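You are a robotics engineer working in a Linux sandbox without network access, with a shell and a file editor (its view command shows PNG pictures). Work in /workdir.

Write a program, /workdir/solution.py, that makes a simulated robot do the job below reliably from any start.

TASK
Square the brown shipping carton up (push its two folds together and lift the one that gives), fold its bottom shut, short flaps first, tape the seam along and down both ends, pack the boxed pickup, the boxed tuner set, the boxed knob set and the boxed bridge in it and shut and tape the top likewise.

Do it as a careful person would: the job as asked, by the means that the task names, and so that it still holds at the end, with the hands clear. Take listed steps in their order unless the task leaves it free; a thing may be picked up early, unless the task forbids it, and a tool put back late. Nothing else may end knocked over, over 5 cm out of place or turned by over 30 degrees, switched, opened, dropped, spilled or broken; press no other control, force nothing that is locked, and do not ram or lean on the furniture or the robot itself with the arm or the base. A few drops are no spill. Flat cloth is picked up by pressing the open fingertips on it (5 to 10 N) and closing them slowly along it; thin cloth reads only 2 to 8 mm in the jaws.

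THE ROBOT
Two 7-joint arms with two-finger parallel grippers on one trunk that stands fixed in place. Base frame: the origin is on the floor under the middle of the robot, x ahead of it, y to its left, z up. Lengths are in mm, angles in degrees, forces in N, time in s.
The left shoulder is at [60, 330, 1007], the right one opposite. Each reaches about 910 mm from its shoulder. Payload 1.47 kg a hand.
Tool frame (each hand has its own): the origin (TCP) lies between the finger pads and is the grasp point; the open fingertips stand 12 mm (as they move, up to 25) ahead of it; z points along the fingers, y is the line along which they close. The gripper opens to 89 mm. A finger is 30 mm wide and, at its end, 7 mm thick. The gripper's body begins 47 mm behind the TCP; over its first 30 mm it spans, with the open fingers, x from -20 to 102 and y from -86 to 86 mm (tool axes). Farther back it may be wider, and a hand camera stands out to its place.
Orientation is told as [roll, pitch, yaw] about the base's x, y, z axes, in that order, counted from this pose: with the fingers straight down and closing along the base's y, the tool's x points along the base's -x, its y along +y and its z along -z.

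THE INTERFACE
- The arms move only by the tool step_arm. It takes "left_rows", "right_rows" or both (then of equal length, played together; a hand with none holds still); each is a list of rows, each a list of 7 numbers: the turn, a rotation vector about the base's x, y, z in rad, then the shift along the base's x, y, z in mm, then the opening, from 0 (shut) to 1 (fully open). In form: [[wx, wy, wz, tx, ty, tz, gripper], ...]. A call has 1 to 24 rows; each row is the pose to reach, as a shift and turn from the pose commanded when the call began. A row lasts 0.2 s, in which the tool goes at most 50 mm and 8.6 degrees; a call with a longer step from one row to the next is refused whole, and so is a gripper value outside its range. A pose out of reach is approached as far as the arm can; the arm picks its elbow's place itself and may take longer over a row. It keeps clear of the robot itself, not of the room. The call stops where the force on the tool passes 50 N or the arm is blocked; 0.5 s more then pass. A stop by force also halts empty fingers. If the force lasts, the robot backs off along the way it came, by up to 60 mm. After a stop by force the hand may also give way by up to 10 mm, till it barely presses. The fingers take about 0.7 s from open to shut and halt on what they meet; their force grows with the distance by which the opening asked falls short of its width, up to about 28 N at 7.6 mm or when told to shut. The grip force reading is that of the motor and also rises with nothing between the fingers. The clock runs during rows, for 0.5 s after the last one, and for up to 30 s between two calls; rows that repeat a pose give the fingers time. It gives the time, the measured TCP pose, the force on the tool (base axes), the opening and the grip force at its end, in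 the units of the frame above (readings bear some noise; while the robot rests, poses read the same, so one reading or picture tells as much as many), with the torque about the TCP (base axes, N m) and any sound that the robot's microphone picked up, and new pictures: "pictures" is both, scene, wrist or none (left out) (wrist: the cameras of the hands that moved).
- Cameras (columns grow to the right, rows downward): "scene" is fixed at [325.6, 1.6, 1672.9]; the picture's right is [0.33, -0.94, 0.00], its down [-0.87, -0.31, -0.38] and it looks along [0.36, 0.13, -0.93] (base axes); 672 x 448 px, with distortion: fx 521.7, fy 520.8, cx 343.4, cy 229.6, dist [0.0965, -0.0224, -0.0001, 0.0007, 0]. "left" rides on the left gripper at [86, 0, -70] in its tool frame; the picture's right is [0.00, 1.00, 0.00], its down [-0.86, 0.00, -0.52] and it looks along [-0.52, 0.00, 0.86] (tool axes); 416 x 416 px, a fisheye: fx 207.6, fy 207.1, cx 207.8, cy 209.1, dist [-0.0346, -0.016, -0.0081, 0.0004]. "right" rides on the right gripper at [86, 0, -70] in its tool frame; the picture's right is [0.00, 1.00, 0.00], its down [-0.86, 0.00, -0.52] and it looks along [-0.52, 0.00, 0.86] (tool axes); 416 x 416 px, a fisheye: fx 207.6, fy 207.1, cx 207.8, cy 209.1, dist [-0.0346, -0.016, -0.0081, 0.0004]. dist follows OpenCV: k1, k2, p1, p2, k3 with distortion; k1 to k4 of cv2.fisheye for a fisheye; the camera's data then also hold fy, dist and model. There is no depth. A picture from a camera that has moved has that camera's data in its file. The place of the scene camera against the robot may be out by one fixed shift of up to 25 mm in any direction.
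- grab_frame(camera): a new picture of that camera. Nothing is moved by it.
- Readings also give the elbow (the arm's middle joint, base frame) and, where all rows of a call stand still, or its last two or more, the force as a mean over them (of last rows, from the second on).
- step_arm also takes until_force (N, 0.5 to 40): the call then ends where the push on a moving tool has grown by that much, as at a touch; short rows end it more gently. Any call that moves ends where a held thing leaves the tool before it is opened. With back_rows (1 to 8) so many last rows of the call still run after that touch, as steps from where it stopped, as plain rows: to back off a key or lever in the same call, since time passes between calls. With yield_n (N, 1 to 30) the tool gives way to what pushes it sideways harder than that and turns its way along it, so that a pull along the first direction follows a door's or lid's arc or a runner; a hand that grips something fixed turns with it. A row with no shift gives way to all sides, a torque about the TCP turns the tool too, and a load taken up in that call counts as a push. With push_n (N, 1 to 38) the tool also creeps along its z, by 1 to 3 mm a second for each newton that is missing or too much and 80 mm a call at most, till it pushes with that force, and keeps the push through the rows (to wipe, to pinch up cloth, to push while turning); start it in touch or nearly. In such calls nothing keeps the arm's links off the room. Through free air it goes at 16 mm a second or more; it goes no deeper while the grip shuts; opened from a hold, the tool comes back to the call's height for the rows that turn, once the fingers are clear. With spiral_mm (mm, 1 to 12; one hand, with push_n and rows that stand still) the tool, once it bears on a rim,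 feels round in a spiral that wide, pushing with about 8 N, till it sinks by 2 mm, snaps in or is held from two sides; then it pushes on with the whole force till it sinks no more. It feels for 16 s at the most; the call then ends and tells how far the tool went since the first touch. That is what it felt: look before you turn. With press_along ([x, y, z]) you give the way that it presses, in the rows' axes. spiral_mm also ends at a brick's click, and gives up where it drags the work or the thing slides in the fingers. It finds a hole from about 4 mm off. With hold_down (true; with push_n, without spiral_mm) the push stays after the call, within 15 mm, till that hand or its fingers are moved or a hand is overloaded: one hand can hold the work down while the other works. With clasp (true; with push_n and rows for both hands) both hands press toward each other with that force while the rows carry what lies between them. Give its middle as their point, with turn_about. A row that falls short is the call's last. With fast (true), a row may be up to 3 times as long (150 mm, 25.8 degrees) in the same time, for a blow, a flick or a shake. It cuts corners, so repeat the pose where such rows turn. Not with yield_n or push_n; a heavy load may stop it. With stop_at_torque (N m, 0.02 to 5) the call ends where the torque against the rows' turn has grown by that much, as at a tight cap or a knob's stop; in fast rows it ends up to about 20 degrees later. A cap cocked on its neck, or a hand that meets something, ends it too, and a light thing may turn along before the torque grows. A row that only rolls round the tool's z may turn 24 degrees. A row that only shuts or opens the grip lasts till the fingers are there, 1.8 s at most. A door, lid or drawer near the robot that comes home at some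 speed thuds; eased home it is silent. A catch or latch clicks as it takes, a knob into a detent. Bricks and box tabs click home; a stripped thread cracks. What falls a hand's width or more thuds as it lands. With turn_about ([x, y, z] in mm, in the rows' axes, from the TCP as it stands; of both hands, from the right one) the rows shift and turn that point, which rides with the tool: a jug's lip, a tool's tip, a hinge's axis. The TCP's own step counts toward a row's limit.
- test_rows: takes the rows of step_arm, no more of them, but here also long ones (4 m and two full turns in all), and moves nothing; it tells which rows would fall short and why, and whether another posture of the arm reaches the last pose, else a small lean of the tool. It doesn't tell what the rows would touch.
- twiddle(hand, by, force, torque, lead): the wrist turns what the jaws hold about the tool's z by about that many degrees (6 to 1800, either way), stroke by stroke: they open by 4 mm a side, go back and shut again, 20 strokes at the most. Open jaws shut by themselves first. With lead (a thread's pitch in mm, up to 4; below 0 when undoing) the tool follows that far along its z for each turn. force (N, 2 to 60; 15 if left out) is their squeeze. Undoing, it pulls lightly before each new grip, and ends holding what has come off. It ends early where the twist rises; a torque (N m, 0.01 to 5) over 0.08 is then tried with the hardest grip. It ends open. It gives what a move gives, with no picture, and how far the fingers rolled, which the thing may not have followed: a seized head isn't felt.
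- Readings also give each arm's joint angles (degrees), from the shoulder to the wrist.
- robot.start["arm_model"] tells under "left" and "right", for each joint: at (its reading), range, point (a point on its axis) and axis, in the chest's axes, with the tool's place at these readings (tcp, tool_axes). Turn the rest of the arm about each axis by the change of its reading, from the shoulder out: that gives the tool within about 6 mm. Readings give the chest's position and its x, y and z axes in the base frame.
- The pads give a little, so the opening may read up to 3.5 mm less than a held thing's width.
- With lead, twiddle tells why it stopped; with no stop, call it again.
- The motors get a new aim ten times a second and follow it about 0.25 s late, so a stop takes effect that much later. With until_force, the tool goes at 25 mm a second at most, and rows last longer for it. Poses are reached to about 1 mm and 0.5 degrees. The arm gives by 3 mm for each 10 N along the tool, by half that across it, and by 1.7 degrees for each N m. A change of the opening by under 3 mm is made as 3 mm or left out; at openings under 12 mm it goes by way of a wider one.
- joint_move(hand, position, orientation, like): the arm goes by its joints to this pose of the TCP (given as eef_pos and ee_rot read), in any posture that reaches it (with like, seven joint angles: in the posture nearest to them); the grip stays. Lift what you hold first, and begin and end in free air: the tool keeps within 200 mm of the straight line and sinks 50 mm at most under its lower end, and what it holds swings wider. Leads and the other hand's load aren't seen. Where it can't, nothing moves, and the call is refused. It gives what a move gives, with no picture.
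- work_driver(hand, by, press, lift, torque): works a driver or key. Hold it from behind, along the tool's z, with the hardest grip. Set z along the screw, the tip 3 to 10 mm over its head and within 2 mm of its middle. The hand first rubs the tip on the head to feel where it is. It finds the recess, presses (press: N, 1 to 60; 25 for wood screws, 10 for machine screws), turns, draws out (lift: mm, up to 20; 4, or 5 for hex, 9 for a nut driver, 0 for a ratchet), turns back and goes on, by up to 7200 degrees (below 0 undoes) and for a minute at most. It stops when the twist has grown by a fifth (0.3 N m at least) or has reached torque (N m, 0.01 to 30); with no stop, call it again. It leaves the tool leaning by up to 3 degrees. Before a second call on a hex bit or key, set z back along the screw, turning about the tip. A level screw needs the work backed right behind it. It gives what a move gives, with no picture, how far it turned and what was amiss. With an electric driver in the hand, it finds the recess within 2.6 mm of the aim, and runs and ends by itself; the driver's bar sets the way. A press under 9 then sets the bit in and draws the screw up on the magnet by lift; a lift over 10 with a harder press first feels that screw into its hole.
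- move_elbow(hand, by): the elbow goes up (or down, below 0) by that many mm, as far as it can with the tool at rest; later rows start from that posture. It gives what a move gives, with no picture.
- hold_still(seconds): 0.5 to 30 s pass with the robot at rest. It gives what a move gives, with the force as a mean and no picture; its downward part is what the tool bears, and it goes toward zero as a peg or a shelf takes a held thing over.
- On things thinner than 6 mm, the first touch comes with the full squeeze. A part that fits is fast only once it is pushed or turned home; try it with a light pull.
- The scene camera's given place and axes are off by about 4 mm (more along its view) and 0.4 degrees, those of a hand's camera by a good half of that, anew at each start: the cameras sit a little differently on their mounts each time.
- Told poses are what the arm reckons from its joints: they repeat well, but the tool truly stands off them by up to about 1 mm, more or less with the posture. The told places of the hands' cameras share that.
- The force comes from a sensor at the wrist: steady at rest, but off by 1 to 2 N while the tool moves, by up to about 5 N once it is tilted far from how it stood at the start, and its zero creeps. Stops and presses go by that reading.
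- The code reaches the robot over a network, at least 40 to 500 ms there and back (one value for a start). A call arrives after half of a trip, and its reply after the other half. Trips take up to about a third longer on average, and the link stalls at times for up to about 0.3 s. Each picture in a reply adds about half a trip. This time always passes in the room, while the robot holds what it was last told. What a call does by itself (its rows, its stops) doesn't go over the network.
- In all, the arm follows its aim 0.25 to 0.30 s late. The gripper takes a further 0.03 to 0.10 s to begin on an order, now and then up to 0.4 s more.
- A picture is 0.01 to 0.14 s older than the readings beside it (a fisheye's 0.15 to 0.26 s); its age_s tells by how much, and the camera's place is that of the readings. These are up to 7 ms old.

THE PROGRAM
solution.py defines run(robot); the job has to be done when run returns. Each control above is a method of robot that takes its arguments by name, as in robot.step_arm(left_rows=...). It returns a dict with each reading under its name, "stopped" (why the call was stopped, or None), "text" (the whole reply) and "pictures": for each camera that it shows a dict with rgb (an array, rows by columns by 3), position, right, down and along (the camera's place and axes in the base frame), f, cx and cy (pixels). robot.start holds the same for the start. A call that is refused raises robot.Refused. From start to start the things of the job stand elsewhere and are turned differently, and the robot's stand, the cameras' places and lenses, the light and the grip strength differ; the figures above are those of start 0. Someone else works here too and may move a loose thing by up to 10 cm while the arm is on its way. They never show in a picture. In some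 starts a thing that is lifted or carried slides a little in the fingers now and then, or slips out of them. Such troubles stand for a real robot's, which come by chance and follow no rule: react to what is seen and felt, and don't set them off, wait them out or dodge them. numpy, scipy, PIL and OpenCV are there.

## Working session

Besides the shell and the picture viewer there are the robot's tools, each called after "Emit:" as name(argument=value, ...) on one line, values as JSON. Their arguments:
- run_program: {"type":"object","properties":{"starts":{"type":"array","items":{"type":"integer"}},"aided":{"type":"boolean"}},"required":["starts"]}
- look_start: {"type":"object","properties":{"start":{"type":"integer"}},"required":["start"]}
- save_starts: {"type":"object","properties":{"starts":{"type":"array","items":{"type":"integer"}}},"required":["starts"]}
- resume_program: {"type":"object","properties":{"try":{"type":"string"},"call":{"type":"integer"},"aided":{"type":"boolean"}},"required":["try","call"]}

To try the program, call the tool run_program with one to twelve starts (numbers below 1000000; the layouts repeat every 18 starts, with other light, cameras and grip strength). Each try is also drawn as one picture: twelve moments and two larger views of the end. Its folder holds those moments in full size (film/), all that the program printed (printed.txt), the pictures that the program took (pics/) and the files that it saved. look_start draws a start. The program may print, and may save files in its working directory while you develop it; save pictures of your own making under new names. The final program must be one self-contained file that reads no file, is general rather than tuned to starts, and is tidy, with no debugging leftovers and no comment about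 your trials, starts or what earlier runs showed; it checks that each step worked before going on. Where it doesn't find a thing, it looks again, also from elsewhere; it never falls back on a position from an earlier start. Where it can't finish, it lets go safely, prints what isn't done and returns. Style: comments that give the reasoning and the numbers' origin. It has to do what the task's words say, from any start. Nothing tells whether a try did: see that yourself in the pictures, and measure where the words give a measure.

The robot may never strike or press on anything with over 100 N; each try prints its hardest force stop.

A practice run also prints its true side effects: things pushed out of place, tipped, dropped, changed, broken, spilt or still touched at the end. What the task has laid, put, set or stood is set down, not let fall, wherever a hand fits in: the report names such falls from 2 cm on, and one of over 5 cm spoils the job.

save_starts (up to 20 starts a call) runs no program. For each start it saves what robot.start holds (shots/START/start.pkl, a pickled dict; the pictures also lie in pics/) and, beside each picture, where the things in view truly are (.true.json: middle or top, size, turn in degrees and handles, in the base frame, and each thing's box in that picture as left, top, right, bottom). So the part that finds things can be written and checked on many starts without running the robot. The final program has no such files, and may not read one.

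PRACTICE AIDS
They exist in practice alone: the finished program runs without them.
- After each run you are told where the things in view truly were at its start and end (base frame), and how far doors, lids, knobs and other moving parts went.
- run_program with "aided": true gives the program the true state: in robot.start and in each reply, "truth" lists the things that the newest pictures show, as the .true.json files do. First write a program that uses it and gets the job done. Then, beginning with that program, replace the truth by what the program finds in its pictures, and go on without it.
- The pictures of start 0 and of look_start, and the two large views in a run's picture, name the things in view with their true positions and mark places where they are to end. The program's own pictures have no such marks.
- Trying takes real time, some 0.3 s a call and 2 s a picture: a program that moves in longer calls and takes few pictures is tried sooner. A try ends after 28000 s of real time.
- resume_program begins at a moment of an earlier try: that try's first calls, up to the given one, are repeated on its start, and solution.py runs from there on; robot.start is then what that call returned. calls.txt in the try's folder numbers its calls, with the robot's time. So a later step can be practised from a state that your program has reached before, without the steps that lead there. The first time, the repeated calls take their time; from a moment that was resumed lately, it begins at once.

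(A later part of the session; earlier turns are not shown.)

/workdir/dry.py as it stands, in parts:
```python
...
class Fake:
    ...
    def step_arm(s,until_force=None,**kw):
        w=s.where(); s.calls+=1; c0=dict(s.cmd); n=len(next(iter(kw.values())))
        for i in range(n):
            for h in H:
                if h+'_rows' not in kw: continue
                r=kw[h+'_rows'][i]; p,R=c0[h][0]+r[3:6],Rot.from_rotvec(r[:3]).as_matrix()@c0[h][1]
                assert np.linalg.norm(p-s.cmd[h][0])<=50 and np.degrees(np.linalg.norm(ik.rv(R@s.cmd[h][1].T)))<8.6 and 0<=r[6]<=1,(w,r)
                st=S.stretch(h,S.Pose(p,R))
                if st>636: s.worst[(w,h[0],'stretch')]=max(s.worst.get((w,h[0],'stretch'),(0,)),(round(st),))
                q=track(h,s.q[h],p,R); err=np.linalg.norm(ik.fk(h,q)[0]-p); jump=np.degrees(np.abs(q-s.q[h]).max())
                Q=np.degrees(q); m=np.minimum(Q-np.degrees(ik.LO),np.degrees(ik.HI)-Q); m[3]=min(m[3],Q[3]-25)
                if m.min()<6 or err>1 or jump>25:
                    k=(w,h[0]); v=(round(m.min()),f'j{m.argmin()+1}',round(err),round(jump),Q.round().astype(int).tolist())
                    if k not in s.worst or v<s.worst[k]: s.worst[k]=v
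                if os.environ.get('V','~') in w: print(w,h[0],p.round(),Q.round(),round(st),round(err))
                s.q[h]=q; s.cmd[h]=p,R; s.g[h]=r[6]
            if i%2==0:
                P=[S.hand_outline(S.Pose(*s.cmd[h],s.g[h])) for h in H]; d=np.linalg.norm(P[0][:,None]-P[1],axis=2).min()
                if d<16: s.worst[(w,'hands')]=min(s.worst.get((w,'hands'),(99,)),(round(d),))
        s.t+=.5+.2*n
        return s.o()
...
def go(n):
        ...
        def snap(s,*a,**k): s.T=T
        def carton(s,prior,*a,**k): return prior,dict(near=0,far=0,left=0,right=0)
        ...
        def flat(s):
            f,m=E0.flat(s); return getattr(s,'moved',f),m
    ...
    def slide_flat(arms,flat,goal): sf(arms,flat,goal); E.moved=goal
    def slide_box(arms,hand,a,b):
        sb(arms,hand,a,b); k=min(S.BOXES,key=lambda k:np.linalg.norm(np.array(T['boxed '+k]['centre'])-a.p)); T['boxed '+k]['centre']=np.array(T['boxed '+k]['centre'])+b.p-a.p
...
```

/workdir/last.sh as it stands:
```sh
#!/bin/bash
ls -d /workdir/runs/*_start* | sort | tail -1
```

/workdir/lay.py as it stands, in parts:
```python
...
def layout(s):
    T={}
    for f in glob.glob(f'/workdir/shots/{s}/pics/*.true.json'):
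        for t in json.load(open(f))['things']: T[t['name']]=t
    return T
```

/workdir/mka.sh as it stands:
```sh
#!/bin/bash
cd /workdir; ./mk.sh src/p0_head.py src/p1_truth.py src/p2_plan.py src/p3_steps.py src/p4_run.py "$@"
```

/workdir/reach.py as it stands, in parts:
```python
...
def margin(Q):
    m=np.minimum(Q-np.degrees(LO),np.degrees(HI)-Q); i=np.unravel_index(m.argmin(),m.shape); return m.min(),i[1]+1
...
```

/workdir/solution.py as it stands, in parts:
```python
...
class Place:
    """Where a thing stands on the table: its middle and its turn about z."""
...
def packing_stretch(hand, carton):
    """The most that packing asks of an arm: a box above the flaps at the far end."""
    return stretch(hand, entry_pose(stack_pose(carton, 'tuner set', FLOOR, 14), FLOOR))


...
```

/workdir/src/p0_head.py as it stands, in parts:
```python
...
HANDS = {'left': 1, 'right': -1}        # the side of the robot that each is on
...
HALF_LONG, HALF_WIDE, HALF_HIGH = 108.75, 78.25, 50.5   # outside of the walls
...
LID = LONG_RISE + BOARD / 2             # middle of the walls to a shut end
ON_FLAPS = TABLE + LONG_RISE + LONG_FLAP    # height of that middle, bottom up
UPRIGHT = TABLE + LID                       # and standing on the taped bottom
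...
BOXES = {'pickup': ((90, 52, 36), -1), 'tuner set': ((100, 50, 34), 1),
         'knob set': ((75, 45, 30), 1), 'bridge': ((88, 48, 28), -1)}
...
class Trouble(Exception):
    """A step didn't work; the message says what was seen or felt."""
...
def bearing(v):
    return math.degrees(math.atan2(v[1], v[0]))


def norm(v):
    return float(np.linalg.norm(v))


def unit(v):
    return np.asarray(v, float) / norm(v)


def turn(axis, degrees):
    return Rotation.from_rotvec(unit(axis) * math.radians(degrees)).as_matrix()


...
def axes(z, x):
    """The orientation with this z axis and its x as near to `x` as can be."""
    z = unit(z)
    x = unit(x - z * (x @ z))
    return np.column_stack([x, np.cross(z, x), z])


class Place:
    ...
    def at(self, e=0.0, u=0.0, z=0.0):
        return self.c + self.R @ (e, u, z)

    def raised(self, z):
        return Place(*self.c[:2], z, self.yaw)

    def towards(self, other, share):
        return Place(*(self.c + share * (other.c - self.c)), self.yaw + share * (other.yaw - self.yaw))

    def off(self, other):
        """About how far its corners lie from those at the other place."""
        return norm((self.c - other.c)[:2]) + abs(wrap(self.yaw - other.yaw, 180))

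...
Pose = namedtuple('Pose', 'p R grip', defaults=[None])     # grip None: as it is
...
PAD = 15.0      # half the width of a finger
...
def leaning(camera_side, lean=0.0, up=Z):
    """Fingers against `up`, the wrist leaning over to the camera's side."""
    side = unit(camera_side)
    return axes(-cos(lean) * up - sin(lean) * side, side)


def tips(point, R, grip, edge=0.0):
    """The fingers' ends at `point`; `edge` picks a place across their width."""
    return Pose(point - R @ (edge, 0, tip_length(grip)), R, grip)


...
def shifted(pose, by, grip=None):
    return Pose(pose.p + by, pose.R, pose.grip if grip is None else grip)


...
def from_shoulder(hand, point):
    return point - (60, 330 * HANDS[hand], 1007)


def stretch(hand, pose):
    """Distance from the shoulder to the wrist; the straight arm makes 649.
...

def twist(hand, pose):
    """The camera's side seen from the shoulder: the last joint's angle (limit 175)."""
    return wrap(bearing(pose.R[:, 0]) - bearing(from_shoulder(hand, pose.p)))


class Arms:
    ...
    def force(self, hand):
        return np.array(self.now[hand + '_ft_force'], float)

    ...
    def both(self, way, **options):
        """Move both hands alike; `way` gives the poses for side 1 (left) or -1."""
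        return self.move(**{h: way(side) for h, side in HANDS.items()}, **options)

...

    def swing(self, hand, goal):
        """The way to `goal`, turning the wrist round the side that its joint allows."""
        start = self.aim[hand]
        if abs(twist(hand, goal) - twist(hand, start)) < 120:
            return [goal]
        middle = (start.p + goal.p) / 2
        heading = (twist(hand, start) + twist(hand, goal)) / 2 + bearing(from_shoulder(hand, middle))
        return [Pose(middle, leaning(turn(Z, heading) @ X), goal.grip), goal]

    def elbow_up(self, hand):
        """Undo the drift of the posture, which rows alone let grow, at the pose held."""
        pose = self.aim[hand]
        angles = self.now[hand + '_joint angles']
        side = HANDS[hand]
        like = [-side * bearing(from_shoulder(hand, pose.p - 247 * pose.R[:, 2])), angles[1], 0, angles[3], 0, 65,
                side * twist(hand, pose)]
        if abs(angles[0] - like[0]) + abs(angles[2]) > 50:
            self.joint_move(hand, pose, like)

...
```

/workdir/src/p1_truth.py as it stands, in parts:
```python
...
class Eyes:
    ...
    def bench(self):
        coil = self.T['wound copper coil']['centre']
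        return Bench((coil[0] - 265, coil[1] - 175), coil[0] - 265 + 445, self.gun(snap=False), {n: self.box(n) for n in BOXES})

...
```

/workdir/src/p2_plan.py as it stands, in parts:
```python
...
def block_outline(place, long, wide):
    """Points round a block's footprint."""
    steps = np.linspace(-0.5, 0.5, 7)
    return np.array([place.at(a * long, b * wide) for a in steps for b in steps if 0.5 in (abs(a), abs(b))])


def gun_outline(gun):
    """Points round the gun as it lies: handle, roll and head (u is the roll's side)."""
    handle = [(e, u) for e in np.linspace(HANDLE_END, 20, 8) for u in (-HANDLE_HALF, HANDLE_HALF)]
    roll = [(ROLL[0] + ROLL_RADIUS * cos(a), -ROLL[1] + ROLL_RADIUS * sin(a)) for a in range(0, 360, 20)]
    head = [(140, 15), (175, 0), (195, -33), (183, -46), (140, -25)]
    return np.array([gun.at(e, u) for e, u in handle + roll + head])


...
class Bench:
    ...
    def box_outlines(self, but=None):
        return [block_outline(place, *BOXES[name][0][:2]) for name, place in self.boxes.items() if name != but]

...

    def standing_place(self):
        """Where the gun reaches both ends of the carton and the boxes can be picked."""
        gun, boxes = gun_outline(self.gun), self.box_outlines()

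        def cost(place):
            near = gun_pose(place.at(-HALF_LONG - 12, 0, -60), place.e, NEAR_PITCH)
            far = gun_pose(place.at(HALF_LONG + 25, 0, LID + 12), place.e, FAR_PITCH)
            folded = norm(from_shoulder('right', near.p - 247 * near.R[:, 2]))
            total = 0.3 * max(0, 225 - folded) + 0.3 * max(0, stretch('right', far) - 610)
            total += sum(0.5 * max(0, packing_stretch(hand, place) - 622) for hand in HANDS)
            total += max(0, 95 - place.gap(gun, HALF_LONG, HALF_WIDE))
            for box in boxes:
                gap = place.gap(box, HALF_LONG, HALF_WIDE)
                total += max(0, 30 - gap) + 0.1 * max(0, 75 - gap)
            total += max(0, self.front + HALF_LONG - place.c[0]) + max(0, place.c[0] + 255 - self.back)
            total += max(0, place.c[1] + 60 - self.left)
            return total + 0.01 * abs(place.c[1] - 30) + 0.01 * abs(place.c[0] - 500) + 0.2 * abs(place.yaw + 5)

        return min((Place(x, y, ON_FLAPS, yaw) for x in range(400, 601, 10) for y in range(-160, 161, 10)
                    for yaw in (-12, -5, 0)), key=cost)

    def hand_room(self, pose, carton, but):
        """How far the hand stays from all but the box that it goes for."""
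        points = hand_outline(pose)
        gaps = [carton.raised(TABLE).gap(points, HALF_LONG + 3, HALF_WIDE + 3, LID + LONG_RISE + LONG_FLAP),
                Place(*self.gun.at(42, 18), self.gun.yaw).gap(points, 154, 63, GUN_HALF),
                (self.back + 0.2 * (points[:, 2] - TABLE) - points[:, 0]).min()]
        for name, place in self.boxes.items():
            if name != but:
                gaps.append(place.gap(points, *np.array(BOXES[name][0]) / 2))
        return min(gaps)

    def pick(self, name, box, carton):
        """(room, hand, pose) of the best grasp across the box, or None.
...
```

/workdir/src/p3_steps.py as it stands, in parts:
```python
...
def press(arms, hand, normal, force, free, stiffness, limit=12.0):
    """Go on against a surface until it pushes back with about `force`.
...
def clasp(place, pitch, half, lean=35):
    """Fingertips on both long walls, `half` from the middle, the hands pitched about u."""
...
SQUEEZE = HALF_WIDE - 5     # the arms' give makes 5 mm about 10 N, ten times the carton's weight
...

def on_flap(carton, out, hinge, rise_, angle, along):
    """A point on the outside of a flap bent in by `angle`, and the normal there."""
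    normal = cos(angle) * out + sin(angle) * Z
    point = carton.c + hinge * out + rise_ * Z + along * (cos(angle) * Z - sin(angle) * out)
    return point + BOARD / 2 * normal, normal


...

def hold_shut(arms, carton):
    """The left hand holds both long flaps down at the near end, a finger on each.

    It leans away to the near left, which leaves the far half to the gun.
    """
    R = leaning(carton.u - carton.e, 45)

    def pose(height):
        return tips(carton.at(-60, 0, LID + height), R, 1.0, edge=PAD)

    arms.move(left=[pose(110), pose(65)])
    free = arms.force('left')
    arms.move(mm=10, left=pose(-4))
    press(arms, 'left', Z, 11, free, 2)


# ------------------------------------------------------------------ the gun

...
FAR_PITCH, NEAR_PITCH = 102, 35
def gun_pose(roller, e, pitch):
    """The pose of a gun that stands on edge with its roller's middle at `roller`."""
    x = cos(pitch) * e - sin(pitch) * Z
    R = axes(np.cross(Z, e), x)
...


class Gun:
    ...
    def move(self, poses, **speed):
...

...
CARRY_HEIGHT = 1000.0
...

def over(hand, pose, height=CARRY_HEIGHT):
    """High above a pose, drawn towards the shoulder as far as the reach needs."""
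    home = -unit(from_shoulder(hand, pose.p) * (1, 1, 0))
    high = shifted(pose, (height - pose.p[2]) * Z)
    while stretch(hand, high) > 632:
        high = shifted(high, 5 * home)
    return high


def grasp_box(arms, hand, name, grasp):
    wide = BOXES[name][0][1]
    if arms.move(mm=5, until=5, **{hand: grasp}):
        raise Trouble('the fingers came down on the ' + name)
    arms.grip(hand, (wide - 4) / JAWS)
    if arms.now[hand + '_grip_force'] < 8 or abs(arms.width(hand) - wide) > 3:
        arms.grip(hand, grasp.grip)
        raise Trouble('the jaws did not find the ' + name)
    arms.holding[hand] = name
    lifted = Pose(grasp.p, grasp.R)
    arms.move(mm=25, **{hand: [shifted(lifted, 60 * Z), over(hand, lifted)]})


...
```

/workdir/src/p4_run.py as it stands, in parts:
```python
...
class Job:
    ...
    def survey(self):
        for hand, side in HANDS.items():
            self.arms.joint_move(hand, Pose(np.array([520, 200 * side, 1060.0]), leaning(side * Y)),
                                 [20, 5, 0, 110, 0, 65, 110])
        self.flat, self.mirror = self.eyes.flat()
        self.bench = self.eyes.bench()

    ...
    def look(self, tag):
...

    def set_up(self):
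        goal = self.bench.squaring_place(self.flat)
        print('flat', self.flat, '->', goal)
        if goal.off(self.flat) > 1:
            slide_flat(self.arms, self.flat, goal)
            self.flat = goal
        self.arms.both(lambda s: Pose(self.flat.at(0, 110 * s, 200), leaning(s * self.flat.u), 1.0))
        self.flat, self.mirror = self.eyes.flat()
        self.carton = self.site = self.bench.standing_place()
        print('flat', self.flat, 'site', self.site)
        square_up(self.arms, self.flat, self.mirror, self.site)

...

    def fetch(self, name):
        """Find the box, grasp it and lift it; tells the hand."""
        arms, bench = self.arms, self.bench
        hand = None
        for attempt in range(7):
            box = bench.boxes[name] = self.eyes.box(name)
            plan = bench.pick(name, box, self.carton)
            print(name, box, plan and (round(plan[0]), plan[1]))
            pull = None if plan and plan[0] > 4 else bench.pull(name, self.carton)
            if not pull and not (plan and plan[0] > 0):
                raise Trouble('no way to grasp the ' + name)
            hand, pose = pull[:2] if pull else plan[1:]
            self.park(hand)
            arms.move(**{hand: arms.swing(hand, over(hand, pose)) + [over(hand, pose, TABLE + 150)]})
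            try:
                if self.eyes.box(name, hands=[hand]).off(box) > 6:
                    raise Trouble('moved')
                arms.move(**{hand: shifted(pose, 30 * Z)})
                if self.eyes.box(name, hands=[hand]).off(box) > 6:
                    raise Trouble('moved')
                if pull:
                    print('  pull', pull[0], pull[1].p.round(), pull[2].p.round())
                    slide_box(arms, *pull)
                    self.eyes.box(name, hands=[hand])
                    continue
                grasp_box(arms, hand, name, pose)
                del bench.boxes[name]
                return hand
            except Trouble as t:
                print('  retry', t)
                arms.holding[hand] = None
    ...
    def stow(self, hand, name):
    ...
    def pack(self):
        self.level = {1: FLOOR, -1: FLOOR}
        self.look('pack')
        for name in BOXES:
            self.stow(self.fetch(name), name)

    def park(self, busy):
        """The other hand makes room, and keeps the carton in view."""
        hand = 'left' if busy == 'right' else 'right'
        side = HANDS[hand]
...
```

```bash
cd /workdir && d=$(./last.sh) && tail -42 $d/moves.txt | cut -c1-200; python3 - <<'E'
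import json,glob
d=sorted(glob.glob('/workdir/runs/*_start*'))[-1]
for i,l in enumerate(open(d+'/views.jsonl')):
    v=json.loads(l); g=[t for t in v['truth'] if t['name']=='red tape gun']
    if g: print(i,v['tag'],v['cam'],round(v['now']['time'],1),g[0]['centre'],g[0]['yaw'],g[0]['tilt'])
E
```

```text
396.8 fold_short_flaps:748 |l 572 66 847 F 0.1 -0.1 -0.3 w0/22 q 36 23 -8 109 0 40 22  
399.2 fold:734 |r 385 86 898 F -1.6 1.4 2.7 w0/22 q 43 10 16 121 -38 44 91  
402.4 fold:738 |r 392 85 853 F 1.3 0.7 3.5 w0/21 q 44 15 15 122 -44 39 97 |l 600 63 848 F 0.1 -0.2 -0.1 w0/23 q 34 28 -8 102 1 42 21  
404.9 fold:739 |r 324 92 945 F -0.6 -0.3 0.4 w0/19 q 46 2 21 122 -31 52 92  
406.7 fold_short_flaps:750 |l 598 174 980 F 0.5 -0.2 -0.6 w0/23 q 28 7 -12 111 -2 47 12 |r 286 -15 977 F -0.6 -0.2 0.4 w0/19 q 50 -23 14 142 -22 54 82  
407.5 look:1031 |l 598 173 979 F 0.5 -0.4 -0.2 w0/22 q 28 7 -12 111 -2 47 12 |r 286 -14 977 F -0.4 -0.2 0.3 w0/19 q 50 -23 15 142 -22 54 82  
410.8 look:1032 |l 461 178 1008 F 0.0 0.2 0.2 w89/0 q 24 -11 -14 125 25 66 84 |r 440 -22 1007 F -0.8 0.0 0.7 w89/0 q 36 -9 -4 126 25 49 114  
413.0 fold_long_flaps:774 |l 453 111 912 F 0.3 0.1 -0.6 w89/0 q 28 0 1 126 0 54 113 |r 440 -10 958 F -0.7 0.1 0.7 w62/0 q 36 -1 0 123 15 48 123  
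414.9 fold_long_flaps:776 |l 454 111 855 F 0.6 0.1 3.4 w89/0 q 28 6 1 130 0 44 113  
418.3 crease:768 |r 446 36 910 F -0.9 -1.9 5.7 w62/1 q 34 5 2 132 75 33 70  
420.0 crease:769 |r 446 44 871 F 0.1 0.4 6.5 w62/0 q 34 10 3 130 83 31 61  
421.8 fold_long_flaps:779 |l 459 168 959 F 0.2 0.0 -0.1 w62/0 q 22 -9 -7 129 16 58 91  
425.3 crease:768 |l 456 123 909 F 0.1 1.8 4.8 w62/1 q 22 0 -12 134 56 58 56  
426.9 crease:769 |l 455 116 870 F 0.5 -0.4 5.9 w62/1 q 22 6 -11 135 61 55 51  
429.2 fold_long_flaps:781 |l 462 195 963 F 0.6 -0.3 -0.1 w62/0 q 15 -5 -18 130 46 70 59 |r 437 -35 964 F -1.0 0.5 0.3 w62/0 q 28 -10 -2 138 63 42 77  
430.0 look:1031 |l 462 194 963 F 0.4 -0.2 0.0 w62/0 q 15 -5 -18 130 46 70 59 |r 437 -35 963 F -1.0 0.4 0.2 w62/0 q 28 -9 -2 138 63 42 77  
431.2 look:1032 |l 461 179 1008 F 0.2 0.2 0.3 w89/0 q 24 -12 -14 126 24 66 84 |r 439 -20 1008 F -0.9 -0.1 0.2 w89/0 q 26 -9 6 126 27 50 113  
434.1 hold_shut:794 |l 392 84 930 F 0.3 -0.4 -0.4 w89/0 q 53 -23 -8 158 88 2 86  
436.1 hold_shut:796 |l 393 81 866 F -0.8 -1.8 9.8 w90/2 q 41 -10 -2 152 132 11 39  
439.8 tape:1061 |r 531 -318 919 F -0.5 0.0 0.4 w49/0 q 11 4 -9 121 1 56 2  
441.2 take:842 |r 502 -318 826 F -0.8 -0.1 -0.1 w49/0 q 16 8 -14 133 3 39 0  
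444.1 take:843 |r 502 -318 771 F -0.6 0.1 0.1 w49/0 q 14 16 -12 134 7 30 -2  
445.4 take:845 |r 502 -317 771 F -1.3 -0.2 1.4 w22/27 q 14 16 -12 134 7 30 -2  
451.0 take:851 |r 510 -329 980 F -1.8 0.5 -3.9 w22/28 q -32 28 0 111 66 110 -22  
454.6 tape:883 |r 636 38 1025 F -1.1 0.1 -4.0 w22/28 q -0 32 19 98 98 67 52  
456.1 tape:886 |r 654 57 969 F -1.2 0.7 -3.6 w22/28 q 3 42 17 92 99 67 55  
458.0 tape:888 |r 635 57 972 F 3.0 0.5 -3.6 w22/27 q 3 38 18 97 100 67 52 rip 
463.4 tape:890 |r 530 69 1042 F 1.6 -0.1 -0.6 w22/28 q 2 16 21 119 108 67 21 rip, rip 
466.7 tape:890 |r 431 80 1036 F -0.5 0.3 2.7 w22/28 q 5 1 25 137 118 68 9 rip, rip 
469.7 tape:904 |l 515 215 923 F 0.2 -0.3 0.0 w53/0 q 30 6 -30 122 38 63 64  
474.3 tape:905 |r 244 98 1003 F -0.5 0.9 1.9 w22/28 q 19 -22 36 162 147 67 -20 rip, rip, rip, rip 
476.0 tape:906 |l 501 94 884 F 0.4 0.1 0.2 w53/0 q 38 10 -20 124 45 50 71  
477.4 tape:908 |l 502 94 872 F -3.1 1.0 9.2 w54/2 q 37 11 -20 124 46 49 69  
478.3 press:577 |l 502 93 872 F -3.2 1.5 12.9 w54/4 q 37 12 -20 124 46 49 69  
481.7 tape:911 |r 200 106 979 F -7.5 0.0 5.9 w22/28 q 22 -21 43 166 158 68 -32 rip 
483.8 tape:914 |r 203 103 933 F -3.0 0.6 -3.8 w22/28 q 18 -6 43 165 156 75 -43 rip 
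485.4 tape:916 |r 237 100 959 F -5.5 0.2 -4.1 w22/28 q 17 -11 38 163 149 72 -22 rip, snap 
486.5 tape:921 |r 232 101 967 F -1.8 0.6 -4.1 w22/28 q 19 -14 38 164 151 71 -15  
489.7 tape:922 |r 342 -103 1071 F -1.4 0.3 -4.2 w22/28 q 0 -32 -3 163 91 87 4  
490.9 tape:923 |l 507 145 952 F 0.3 0.1 0.1 w53/0 q 34 2 -24 121 36 60 75  
493.7 put_back:856 |r 510 -330 980 F -1.4 0.5 -3.9 w22/28 q -16 31 -18 107 71 120 -25  
495.0 put_back:857 |r 506 -345 911 F -1.0 0.2 0.2 w0/21 q -16 36 -19 105 64 112 -43  stopped in row 5 (right hand): the held thing left the tool; the commanded 
7 box tuner set left 255.1 [545.0, -301.0, 769.0] -1.0 0
13 box knob set right 309.2 [545.0, -301.0, 769.0] -1.0 0
16 box bridge right 344.7 [545.0, -301.0, 769.0] -1.0 0
17 box bridge right 346.1 [545.0, -301.0, 769.0] -1.0 0
26 carton held left 436.1 [545.0, -301.0, 769.0] -1.0 0
27 carton held right 436.1 [545.0, -301.0, 769.0] -1.0 0
28 gun right 439.8 [545.0, -301.0, 769.0] -1.0 0
29 gun held 0 right 445.4 [545.0, -301.0, 769.0] -1.0 0
30 gun held right 454.6 [649.0, 38.0, 980.0] 175.0 90
31 gun held right 490.9 [384.0, -107.0, 1051.0] -9.0 89
32 trouble left 495.0 [730.0, -369.0, 769.0] 7.0 178
33 trouble right 495.0 [727.0, -365.0, 768.0] 7.0 174
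34 trouble scene 495.0 [727.0, -367.0, 768.0] 7.0 177
```

View /workdir/runs/038_start13/film.png

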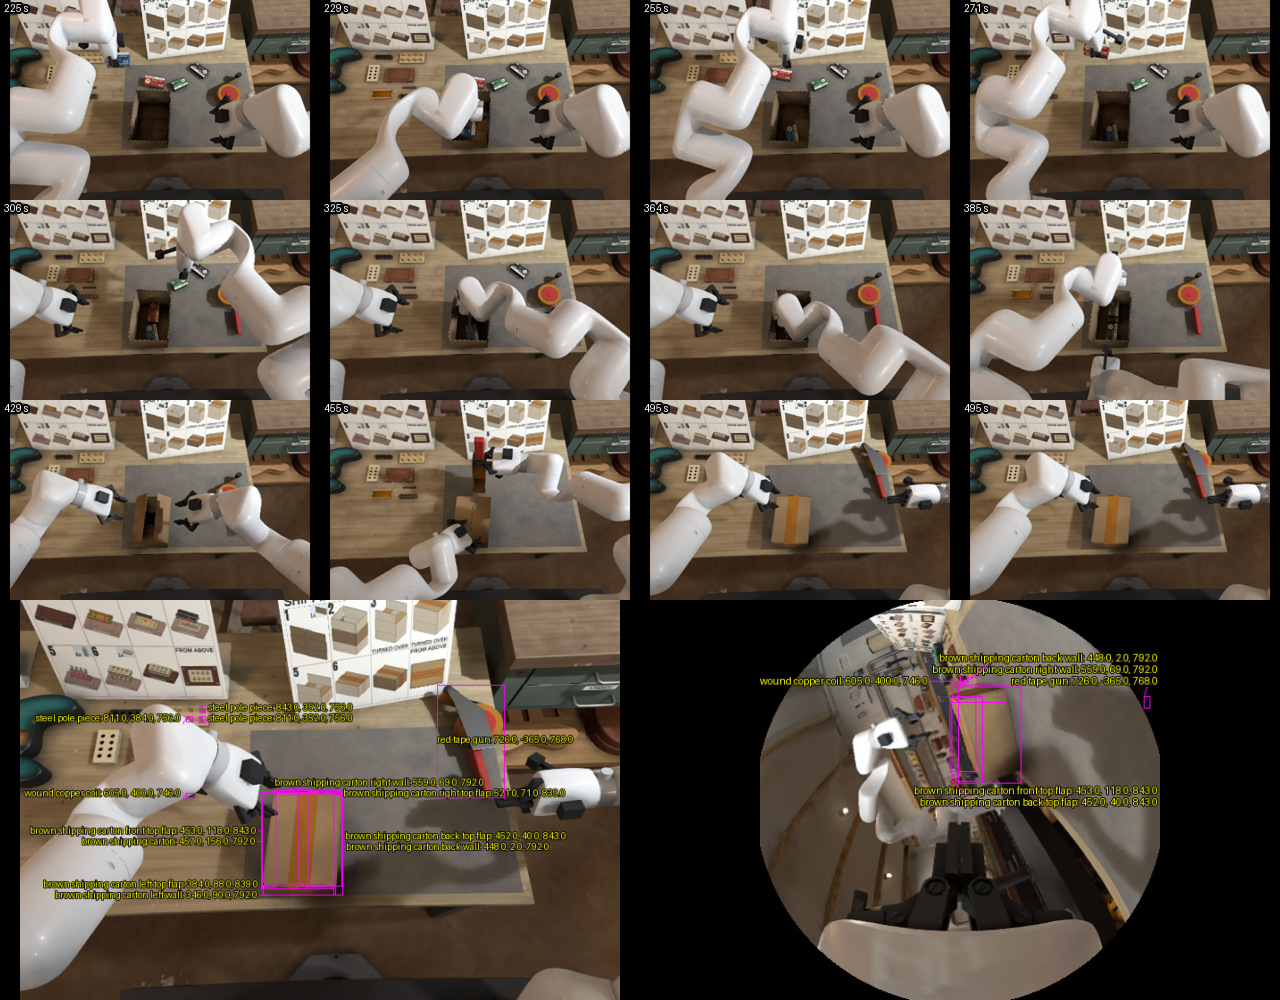

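```bash
cd /workdir
cat lay.py plan.py | head -70; ./mka.sh; python3 - <<'E'
import importlib.util, numpy as np, lay
spec=importlib.util.spec_from_file_location('sol','solution.py'); S=importlib.util.module_from_spec(spec); spec.loader.exec_module(S)
for n in (3,6):
    T=lay.layout(n)
    for k in T:
        if 'boxed' in k or 'gun' in k or 'coil' in k: print(n,k,T[k]['centre'],T[k]['yaw'])
for c in ((520,-50,0),(400,120,-5),(530,-80,0),(550,-70,-5),(500,30,-5)):
    P=S.Place(c[0],c[1],S.UPRIGHT,c[2]); print(c,[round(S.packing_stretch(h,P)) for h in S.HANDS])
E
```

```text
import json,glob,numpy as np
def layout(s):
    T={}
    for f in glob.glob(f'/workdir/shots/{s}/pics/*.true.json'):
        for t in json.load(open(f))['things']: T[t['name']]=t
    return T
from lay import *
from PIL import Image, ImageDraw
import math
def rectp(c,sz,yaw):
    a=math.radians(yaw); e=np.array([math.cos(a),math.sin(a)]); u=np.array([-e[1],e[0]])
    return [np.array(c[:2])+e*sz[0]/2*i+u*sz[1]/2*j for i,j in((1,1),(1,-1),(-1,-1),(-1,1))]
def info(s):
    T=layout(s); t=T['brown shipping carton back wall']; v=-np.array(t['axis'][:2]); v/=np.linalg.norm(v); u=np.array([-v[1],v[0]])
    c=np.array(t['pivot'][:2])+180*u
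    coil=T.get('wound copper coil',{}).get('centre')
    return T,c,math.degrees(math.atan2(v[1],v[0])),coil
def draw(s,k=.3):
    T,c,yaw,coil=info(s); im=Image.new('RGB',(int(1100*k),int(850*k)),'white'); d=ImageDraw.Draw(im)
    P=lambda p:((550-p[1])*k,(1000-p[0])*k)
    if coil:
        d.polygon([P(p) for p in rectp((coil[0]-265+225,coil[1]-500),(450,650),0)],fill=(200,200,200))
        d.line([P((coil[0]-290,600)),P((coil[0]-290,coil[1]-845))],fill='black')
    d.polygon([P(p) for p in rectp(c,(251,360),yaw)],fill=(190,140,90))
    for n,col in (('boxed pickup','blue'),('boxed tuner set','red'),('boxed knob set','green'),('boxed bridge','black')):
        if n in T: d.polygon([P(p) for p in rectp(T[n]['centre'],T[n]['size'],T[n]['yaw'])],fill=col)
    t=T.get('red tape gun')
    if t: d.polygon([P(p) for p in rectp(t['centre'],t['size'],t['yaw'])],outline='red')
    for x in range(200,1000,100): d.text((0,(1000-x)*k-5),str(x),fill='black')
    for y in (-400,-200,0,200,400): d.line([P((160,y)),P((180,y))],fill='black')
    d.text((30,2),f"{s} c={c.round()} yaw={yaw:.0f}",fill='black'); d.rectangle([0,0,im.width-1,im.height-1],outline='gray')
    return im
if __name__=='__main__':
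    ims=[draw(s) for s in range(18)]; w,h=ims[0].size; M=Image.new('RGB',(w*5,h*4),'white')
    for i,im in enumerate(ims): M.paste(im,(i%5*w,i//5*h))
    M.save('tmp/plan.png')
built
3 boxed pickup [625.0, 246.0, 758.0] -153.0
3 boxed tuner set [688.0, 113.0, 757.0] 88.0
3 boxed knob set [555.0, -67.0, 755.0] 111.0
3 boxed bridge [694.0, -188.0, 754.0] -118.0
3 wound copper coil [505.0, 450.0, 746.0] -90.0
3 red tape gun [396.0, -257.0, 769.0] -4.0
6 boxed pickup [739.0, 90.0, 758.0] -115.0
6 boxed tuner set [725.0, -37.0, 757.0] 146.0
6 boxed knob set [533.0, 135.0, 755.0] 20.0
6 boxed bridge [752.0, -172.0, 754.0] 93.0
6 red tape gun [518.0, -377.0, 769.0] 5.0
6 wound copper coil [605.0, 350.0, 746.0] -90.0
(520, -50, 0) [585, 534]
(400, 120, -5) [411, 548]
(530, -80, 0) [610, 529]
(550, -70, -5) [620, 548]
(500, 30, -5) [529, 557]
```

```bash
cd /workdir && python3 - <<'E'
s=open('src/p3_steps.py').read()
s=s.replace('''def on_flap(''','''def slide_carton(arms, carton, goal):
    """Clasp the upright carton and slide it over the table."""
    start, end = carton.raised(UPRIGHT + 20), goal.raised(UPRIGHT + 20)
    arms.both(lambda s: [clasp(start.raised(UPRIGHT + 170), 0, HALF_WIDE + 40)(s),
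                         clasp(start, 0, HALF_WIDE + 12)(s)], mm=25)
    arms.both(clasp(start, 0, SQUEEZE), mm=4)
    arms.both(lambda s: [clasp(start.towards(end, k / 3), 0, SQUEEZE)(s) for k in (1, 2, 3)], mm=12, degrees=3)
    arms.both(lambda s: [clasp(end, 0, HALF_WIDE + off)(s) for off in (6, 25)], mm=7)


def on_flap(''')
s=s.replace('''    arms.move(left=[pose(110), pose(65)])
''','''    # Leaning sideways first keeps the hand out of line with its forearm, where the wrist is singular.
    arms.move(left=[Pose(pose(130).p, leaning(carton.u, 45)), pose(110), pose(65)])
''')
open('src/p3_steps.py','w').write(s)
s=open('src/p2_plan.py').read()
i=s.index('    def standing_place('); j=s.index('    def hand_room(')
s=s[:i]+'''    def standing_places(self):
        """All the places on the table where both arms can work on the carton."""
        places = (Place(x, y, ON_FLAPS, yaw) for x in range(340, 601, 10) for y in range(-160, 201, 10)
                  for yaw in (-12, -5, 0))
        return [place for place in places if place.c[0] > self.front + 90 and place.c[1] < self.left]

    def taping_cost(self, place):
        """How awkward a place is; the gun has to reach both ends of the carton."""
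        near = gun_pose(place.at(-HALF_LONG - 12, 0, -60), place.e, NEAR_PITCH)
        far = gun_pose(place.at(HALF_LONG + 25, 0, LID + 12), place.e, FAR_PITCH)
        folded = norm(from_shoulder('right', near.p - 247 * near.R[:, 2]))
        total = 0.3 * max(0, 225 - folded) + 0.3 * max(0, stretch('right', far) - 610)
        total += sum(0.5 * max(0, packing_stretch(hand, place) - 622) for hand in HANDS)
        total += max(0, 95 - place.gap(gun_outline(self.gun), HALF_LONG, HALF_WIDE))
        for box in self.box_outlines():
            gap = place.gap(box, HALF_LONG, HALF_WIDE)
            total += max(0, 30 - gap) + 0.1 * max(0, 75 - gap)
        total += max(0, self.front + HALF_LONG - place.c[0]) + max(0, place.c[0] + 255 - self.back)
        total += max(0, place.c[1] + 60 - self.left)
        return total + 0.01 * abs(place.c[1] - 30) + 0.01 * abs(place.c[0] - 500) + 0.2 * abs(place.yaw + 5)

    def taping_place(self):
        return min(self.standing_places(), key=self.taping_cost)

    def packing_place(self, name, carton):
        """Where to slide the carton so that a box can be fetched, or None."""
        gun, boxes = gun_outline(self.gun), np.vstack(self.box_outlines())
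        box = self.boxes[name].c[None]

        def cost(place):
            return 0.2 * place.off(carton) - min(230, place.gap(box, HALF_LONG, HALF_WIDE))

        free = (place for place in sorted(self.standing_places(), key=cost)
                if place.gap(gun, HALF_LONG, HALF_WIDE) > 50
                and min(carton.towards(place, k / 5).gap(boxes, HALF_LONG, HALF_WIDE) for k in range(1, 6)) > 8)
        return next((place for place in itertools.islice(free, 0, 200, 20) if self.way_to(name, place)), None)

    def way_to(self, name, carton):
        """(hand, pose, None) to grasp a box, (hand, pose, last pose) to slide it first, or None."""
        grasp = self.pick(name, self.boxes[name], carton)
        if grasp and grasp[0] > 4:
            return (*grasp[1:], None)
        return self.pull(name, carton)

'''+s[j:]
open('src/p2_plan.py','w').write(s)
s=open('src/p4_run.py').read()
s=s.replace("self.bench.standing_place()","self.bench.taping_place()")
i=s.index("            plan = bench.pick(name"); j=s.index("            self.park(hand)")
s=s[:i]+'''            way = bench.way_to(name, self.carton)
            print(name, box, way and way[0])
            if not way:
                self.shift(bench.packing_place(name, self.carton))
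                continue
            hand, pose, pull = way
'''+s[j:]
s=s.replace("""print('  pull', pull[0], pull[1].p.round(), pull[2].p.round())
                    slide_box(arms, *pull)""","""print('  pull', hand, pose.p.round(), pull.p.round())
                    slide_box(arms, *way)""")
s=s.replace('''    def fetch(self''','''    def shift(self, goal):
        if goal is None:
            raise Trouble('no room')
        print('shift', self.carton, '->', goal)
        self.look('shift')
        slide_carton(self.arms, self.carton, goal)
        self.carton = goal.raised(UPRIGHT)
        self.look('shifted')

    def fetch(self''')
s=s.replace('''            self.stow(self.fetch(name), name)
''','''            self.stow(self.fetch(name), name)
        best = self.bench.taping_place()
        if self.bench.taping_cost(self.carton.raised(ON_FLAPS)) > self.bench.taping_cost(best) + 3:
            self.shift(best)
''')
s=s.replace("""        self.flat, self.mirror = self.eyes.flat()
        self.bench = self.eyes.bench()""","""        self.eyes.snap('survey', (), True)
        self.flat, self.mirror = self.eyes.flat()
        self.bench = self.eyes.bench()
        print(self.bench.front, self.bench.left, self.bench.back, self.bench.gun, self.bench.boxes)""")
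open('src/p4_run.py','w').write(s)
s=open('src/p1_truth.py').read()
s=s.replace("coil[0] - 265 + 445,","max(coil[0] - 265 + 435, *(block_outline(self.box(n), *BOXES[n][0][:2])[:, 0].max() + 15 for n in BOXES)),")
open('src/p1_truth.py','w').write(s)
s=open('dry.py').read()
s=s.replace("def slide_box(arms,hand,a,b):","def slide_box(arms,hand,a,b):")
s=s.replace("or jump>25","or jump>36")
open('dry.py','w').write(s)
E
./mka.sh; time python3 dry.py 0 2 3 4 6 7 9 10 11 13 16 2>&1 | cut -c1-170 | grep -v "^    flat.*->" | grep -v "pickup'"
```

```text
built
#### start 0
    flat (555, 45) turned 0 site (550, 20) turned -5
      pull left [816. 187. 802.] [801. 213. 802.]
      pull right [814. -77. 794.] [758. -98. 794.]
    time 442 calls 208
    ! look:1068 r 44 j4 0 37 [29, -6, 0, 137, 86, 10, 30]
#### start 2
    flat (467, -172) turned -2 site (530, -80) turned 0
    time 450 calls 204
    ! quarter_turn:650 l 49 j4 0 37 [21, 4, 25, 132, 76, 7, 51]
    ! hold_shut:828 l 0 j7 0 4 [16, -3, 30, 132, 7, 6, 175]
    ! hold_shut:830 l 0 j7 0 2 [41, 18, 5, 137, 5, -20, 175]
    ! tape:938 l 0 j7 0 4 [38, 15, 7, 139, 4, -19, 175]
#### start 3
    flat (393, 84) turned -12 site (400, 120) turned -5
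    time 430 calls 199
    ! tape:938 l 2 j4 0 9 [6, -52, 0, 179, 62, 34, 88]
#### start 4
    flat (478, 58) turned 3 site (500, 30) turned -5
    time 447 calls 204
#### start 6
    flat (463, -94) turned 6 site (520, -50) turned 0
      pull right [ 746. -173.  796.] [ 718. -163.  796.]
    shift (520, -50) turned 0 -> (500, 30) turned -5
    time 473 calls 220
    ! quarter_turn:650 l 38 j4 2 41 [54, -7, -11, 143, 78, 5, 54]
    ! fetch:1133 r stretch 648
    ! fetch:1133 r 5 j4 0 10 [10, 55, 13, 30, -11, 96, 30]
#### start 7
    flat (547, -151) turned -19 site (500, 30) turned -5
      pull left [777.  -1. 803.] [767.  59. 803.]
      pull right [ 777. -264.  796.] [ 747. -212.  796.]
    time 458 calls 213
    ! fetch:1133 l stretch 703
    ! fetch:1133 l -2 j4 1 8 [22, 59, -1, 23, -1, 88, -112]
#### start 9
    flat (475, -50) turned -13 site (500, 30) turned -5
    time 423 calls 195
#### start 10
    flat (496, -76) turned 9 site (480, 50) turned -5
    time 438 calls 199
#### start 11
    flat (512, -86) turned -3 site (530, -50) turned 0
      pull right [752. -44. 798.] [737. -70. 798.]
    time 448 calls 209
#### start 13
    flat (475, 20) turned -5 site (450, 80) turned -5
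    time 434 calls 198
#### start 16
    flat (580, -177) turned 1 site (550, -70) turned -5
      pull left [788. -25. 803.] [743.  53. 803.]
    time 449 calls 207
    ! slide_flat:609 l stretch 637
    ! stow:1159 l stretch 651
    ! stow:1159 l -2 j4 1 7 [27, 58, 11, 23, -10, 99, -24]
real	0m55.068s
user	0m54.789s
sys	0m0.079s
```

```bash
cd /workdir && python3 -c "
import ik,numpy as np; print(np.degrees(ik.LO),np.degrees(ik.HI))"; V=hold_shut python3 dry.py 2 2>&1 | grep "^hold_shut" | head -32
```

```text
[-175. -116. -175.   -3. -175.  -95. -175.] [175. 118. 175. 181. 175. 178. 175.]
hold_shut:828 l [ 510.  -14. 1077.] [ 18.   4.  10. 102.  31.  62. 106.] 498 0
hold_shut:828 l [ 491.  -48. 1072.] [ 20.   3.  11. 107.  39.  56. 102.] 475 0
hold_shut:828 l [ 472.  -82. 1068.] [ 21.   2.  13. 111.  49.  50.  97.] 454 0
hold_shut:828 l [ 472.  -82. 1065.] [ 22.  -1.  15. 115.  50.  42. 103.] 436 0
hold_shut:828 l [ 472.  -82. 1061.] [ 23.  -3.  16. 119.  49.  34. 110.] 420 0
hold_shut:828 l [ 472.  -82. 1058.] [ 24.  -4.  18. 122.  46.  26. 119.] 408 0
hold_shut:828 l [ 472.  -82. 1055.] [ 24.  -5.  20. 125.  40.  19. 132.] 398 0
hold_shut:828 l [ 472.  -82. 1051.] [ 22.  -5.  23. 128.  28.  13. 149.] 392 0
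hold_shut:828 l [ 472.  -82. 1048.] [ 16.  -5.  29. 130.   9.  10. 173.] 389 0
hold_shut:828 l [ 472.  -82. 1025.] [ 16.  -3.  30. 132.   7.   6. 175.] 380 0
hold_shut:828 l [ 472.  -82. 1003.] [ 14.  -1.  31. 133.   2.   2. 175.] 372 0
hold_shut:830 l [472. -82. 993.] [ 15.   1.  30. 134.  -2.   0. 175.] 369 0
hold_shut:830 l [472. -82. 983.] [ 19.   2.  25. 135.  -6.  -1. 175.] 367 0
hold_shut:830 l [472. -82. 973.] [ 28.   3.  15. 135.  -9.  -3. 175.] 364 1
hold_shut:830 l [472. -82. 963.] [ 42.   4.   3. 136.  -3.  -5. 175.] 362 0
hold_shut:830 l [472. -82. 954.] [ 47.   5.  -1. 136.   6.  -6. 175.] 360 0
hold_shut:830 l [472. -82. 944.] [ 46.   7.   1. 136.   6.  -8. 174.] 358 0
hold_shut:830 l [472. -82. 934.] [ 44.   8.   2. 137.   6. -10. 174.] 357 0
hold_shut:828 l [ 510.  -14. 1003.] [ 15.   7.  14. 110.  33.  52. 100.] 465 0
hold_shut:828 l [491. -48. 999.] [ 16.   6.  17. 114.  43.  46.  95.] 444 0
hold_shut:828 l [472. -82. 995.] [ 17.   6.  19. 117.  55.  42.  88.] 426 0
hold_shut:828 l [472. -82. 991.] [ 18.   4.  20. 121.  58.  34.  92.] 408 0
hold_shut:828 l [472. -82. 988.] [ 20.   3.  22. 124.  59.  26.  98.] 393 0
hold_shut:828 l [472. -82. 985.] [ 22.   2.  23. 126.  60.  18. 104.] 381 0
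hold_shut:828 l [472. -82. 981.] [ 24.   2.  24. 128.  57.   9. 114.] 372 0
hold_shut:828 l [472. -82. 978.] [ 27.   3.  23. 131.  45.   2. 133.] 367 0
hold_shut:828 l [472. -82. 975.] [ 38.   3.   7. 135.   6.  -3. 174.] 364 1
hold_shut:828 l [472. -82. 952.] [ 47.   6.  -1. 136.   6.  -7. 175.] 360 0
hold_shut:828 l [472. -82. 930.] [ 44.   9.   3. 137.   7. -11. 174.] 356 0
hold_shut:830 l [472. -82. 920.] [ 43.  10.   3. 137.   6. -12. 174.] 355 0
hold_shut:830 l [472. -82. 910.] [ 42.  12.   4. 137.   6. -14. 174.] 354 0
hold_shut:830 l [472. -82. 900.] [ 42.  13.   4. 137.   6. -15. 175.] 354 0
```

```bash
cd /workdir && python3 - <<'E'
s=open('src/p0_head.py').read()
i=s.index('    def swing('); j=s.index('    def elbow_up(')
s=s[:i]+'''    def swing(self, hand, goal):
        """The way to `goal` within reach, turning the wrist round the side that its joint allows."""
        start, way = self.aim[hand], []
        turned = twist(hand, goal) - twist(hand, start)
        count = math.ceil(max(abs(turned) / 31, norm(goal.p - start.p) / 155))
        for share in np.arange(1, count) / max(count, 1):
            p = start.p + share * (goal.p - start.p)
            heading = twist(hand, start) + share * turned + bearing(from_shoulder(hand, p))
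            z = start.R[:, 2] + share * (goal.R[:, 2] - start.R[:, 2])
            way.append(within_reach(hand, Pose(p, axes(z, turn(Z, heading) @ X), goal.grip)))
        return way + [goal]

'''+s[j:]
s=s.replace('''def twist(hand, pose):''','''def within_reach(hand, pose):
    """The pose, drawn towards the shoulder as far as the reach needs."""
    home = -unit(from_shoulder(hand, pose.p) * (1, 1, 0))
    while stretch(hand, pose) > 632:
        pose = shifted(pose, 5 * home)
    return pose


def folded(hand, pose):
    """How far the wrist is inside the 225 mm that the elbow's limit leaves, with a margin."""
    return max(0, 225 - norm(from_shoulder(hand, pose.p - 247 * pose.R[:, 2])))


def twist(hand, pose):''')
open('src/p0_head.py','w').write(s)
s=open('src/p3_steps.py').read()
i=s.index('def over('); j=s.index('def grasp_box(')
s=s[:i]+'''def over(hand, pose, height=CARRY_HEIGHT):
    return within_reach(hand, shifted(pose, (height - pose.p[2]) * Z))


'''+s[j:]
i=s.index('def hold_shut('); j=s.index('# ------------------------------------------------------------------ the gun')
s=s[:i]+'''def holding_pose(carton, height):
    """A finger over each long flap at the near end, 30 mm from the seam.

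    The hand leans away to the near left, which leaves the far half to the gun.
    """
    return tips(carton.at(-57, 0, LID + height), leaning(turn(Z, 129) @ carton.e, 45), 1.0, edge=PAD)


def hold_shut(arms, carton):
    """The left hand holds both long flaps down."""
    above = holding_pose(carton, 70)
    # Leaning sideways first keeps the hand out of line with its forearm, where the wrist is singular.
    arms.move(left=[Pose(above.p + 40 * Z, leaning(carton.u, 45)), above])
    free = arms.force('left')
    arms.move(mm=10, left=holding_pose(carton, -4))
    press(arms, 'left', Z, 11, free, 2)


'''+s[j:]
open('src/p3_steps.py','w').write(s)
s=open('src/p2_plan.py').read()
s=s.replace('''        folded = norm(from_shoulder('right', near.p - 247 * near.R[:, 2]))
        total = 0.3 * max(0, 225 - folded) + 0.3 * max(0, stretch('right', far) - 610)
''','''        hold = holding_pose(place, 50)
        total = 0.3 * (folded('right', near) + folded('left', hold) + max(0, stretch('right', far) - 610))
        total += max(0, twist('left', hold) % 360 - 166)
''')
s=s.replace("for yaw in (-12, -5, 0))","for yaw in (-12, -6, 0))").replace("0.2 * abs(place.yaw + 5)\n\n    def taping_place","0.2 * abs(place.yaw + 6)\n\n    def taping_place")
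open('src/p2_plan.py','w').write(s)
E
./mka.sh; time python3 dry.py 0 2 3 4 6 7 9 10 11 13 16 2>&1 | cut -c1-170 | grep -v "^    flat.*->" | grep -v "pickup'"
```

```text
built
#### start 0
    flat (555, 45) turned 0 site (550, 30) turned -6
      pull left [816. 187. 802.] [801. 213. 802.]
      pull right [814. -77. 794.] [758. -98. 794.]
    time 448 calls 208
    ! look:1081 r 45 j4 0 41 [31, -5, 1, 136, 88, 7, 30]
#### start 2
    flat (467, -172) turned -2 site (550, -70) turned -6
    time 441 calls 202
    ! quarter_turn:664 l 5 j5 0 0 [45, 14, -2, 128, 170, 17, -53]
    ! quarter_turn:667 l 6 j5 0 3 [45, 12, -1, 127, 169, 14, -52]
#### start 3
    flat (393, 84) turned -12 site (390, 120) turned -6
    time 440 calls 199
    ! tape:963 r 4 j5 0 1 [81, -14, -5, 160, 171, 57, -50]
    ! tape:966 r 3 j5 0 1 [82, -7, -5, 161, 172, 64, -52]
    ! tape:968 r 5 j5 0 3 [81, -3, -6, 161, 170, 68, -49]
    ! put_back:908 r 0 j2 0 6 [85, -116, -77, 126, 152, -64, -122]
    ! put_back:909 r 0 j2 0 4 [79, -116, -90, 125, 131, -73, -157]
    ! look:1080 r 0 j6 1 5 [122, -56, -60, 119, 134, -95, -104]
    ! look:1081 r 2 j6 0 5 [123, -53, -61, 117, 136, -93, -99]
    ! tape:956 l 5 j4 0 7 [-14, -55, 34, 176, 87, 54, 80]
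#### start 4
    flat (478, 58) turned 3 site (500, 40) turned -6
    time 458 calls 206
    ! quarter_turn:667 r 41 j4 0 39 [62, -6, -20, 140, 116, 2, 11]
#### start 6
    flat (463, -94) turned 6 site (520, -50) turned -6
      pull right [ 746. -173.  796.] [ 723. -193.  796.]
    shift (520, -50) turned -6 -> (500, 30) turned -6
    time 477 calls 221
    ! quarter_turn:667 l 38 j4 2 41 [54, -7, -11, 143, 77, 6, 53]
    ! tape:966 r 6 j4 0 1 [0, -44, 24, 175, 118, 83, -6]
#### start 7
    flat (547, -151) turned -19 site (500, 30) turned -6
      pull left [777.  -1. 803.] [767.  59. 803.]
      pull right [ 777. -264.  796.] [ 747. -212.  796.]
    time 466 calls 213
#### start 9
    flat (475, -50) turned -13 site (490, 40) turned -6
    time 421 calls 194
#### start 10
    flat (496, -76) turned 9 site (480, 50) turned -6
    time 440 calls 200
#### start 11
    flat (512, -86) turned -3 site (530, -20) turned -6
      pull left [766.  52. 802.] [771.  82. 802.]
      pull right [752. -44. 798.] [729. -64. 798.]
    time 448 calls 212
#### start 13
    flat (475, 20) turned -5 site (450, 80) turned -6
    time 442 calls 198
#### start 16
    flat (580, -177) turned 1 site (550, -70) turned -6
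      pull left [788. -25. 803.] [743.  53. 803.]
    time 456 calls 207
    ! slide_flat:626 l stretch 637
real	0m56.849s
user	0m56.737s
sys	0m0.067s
```

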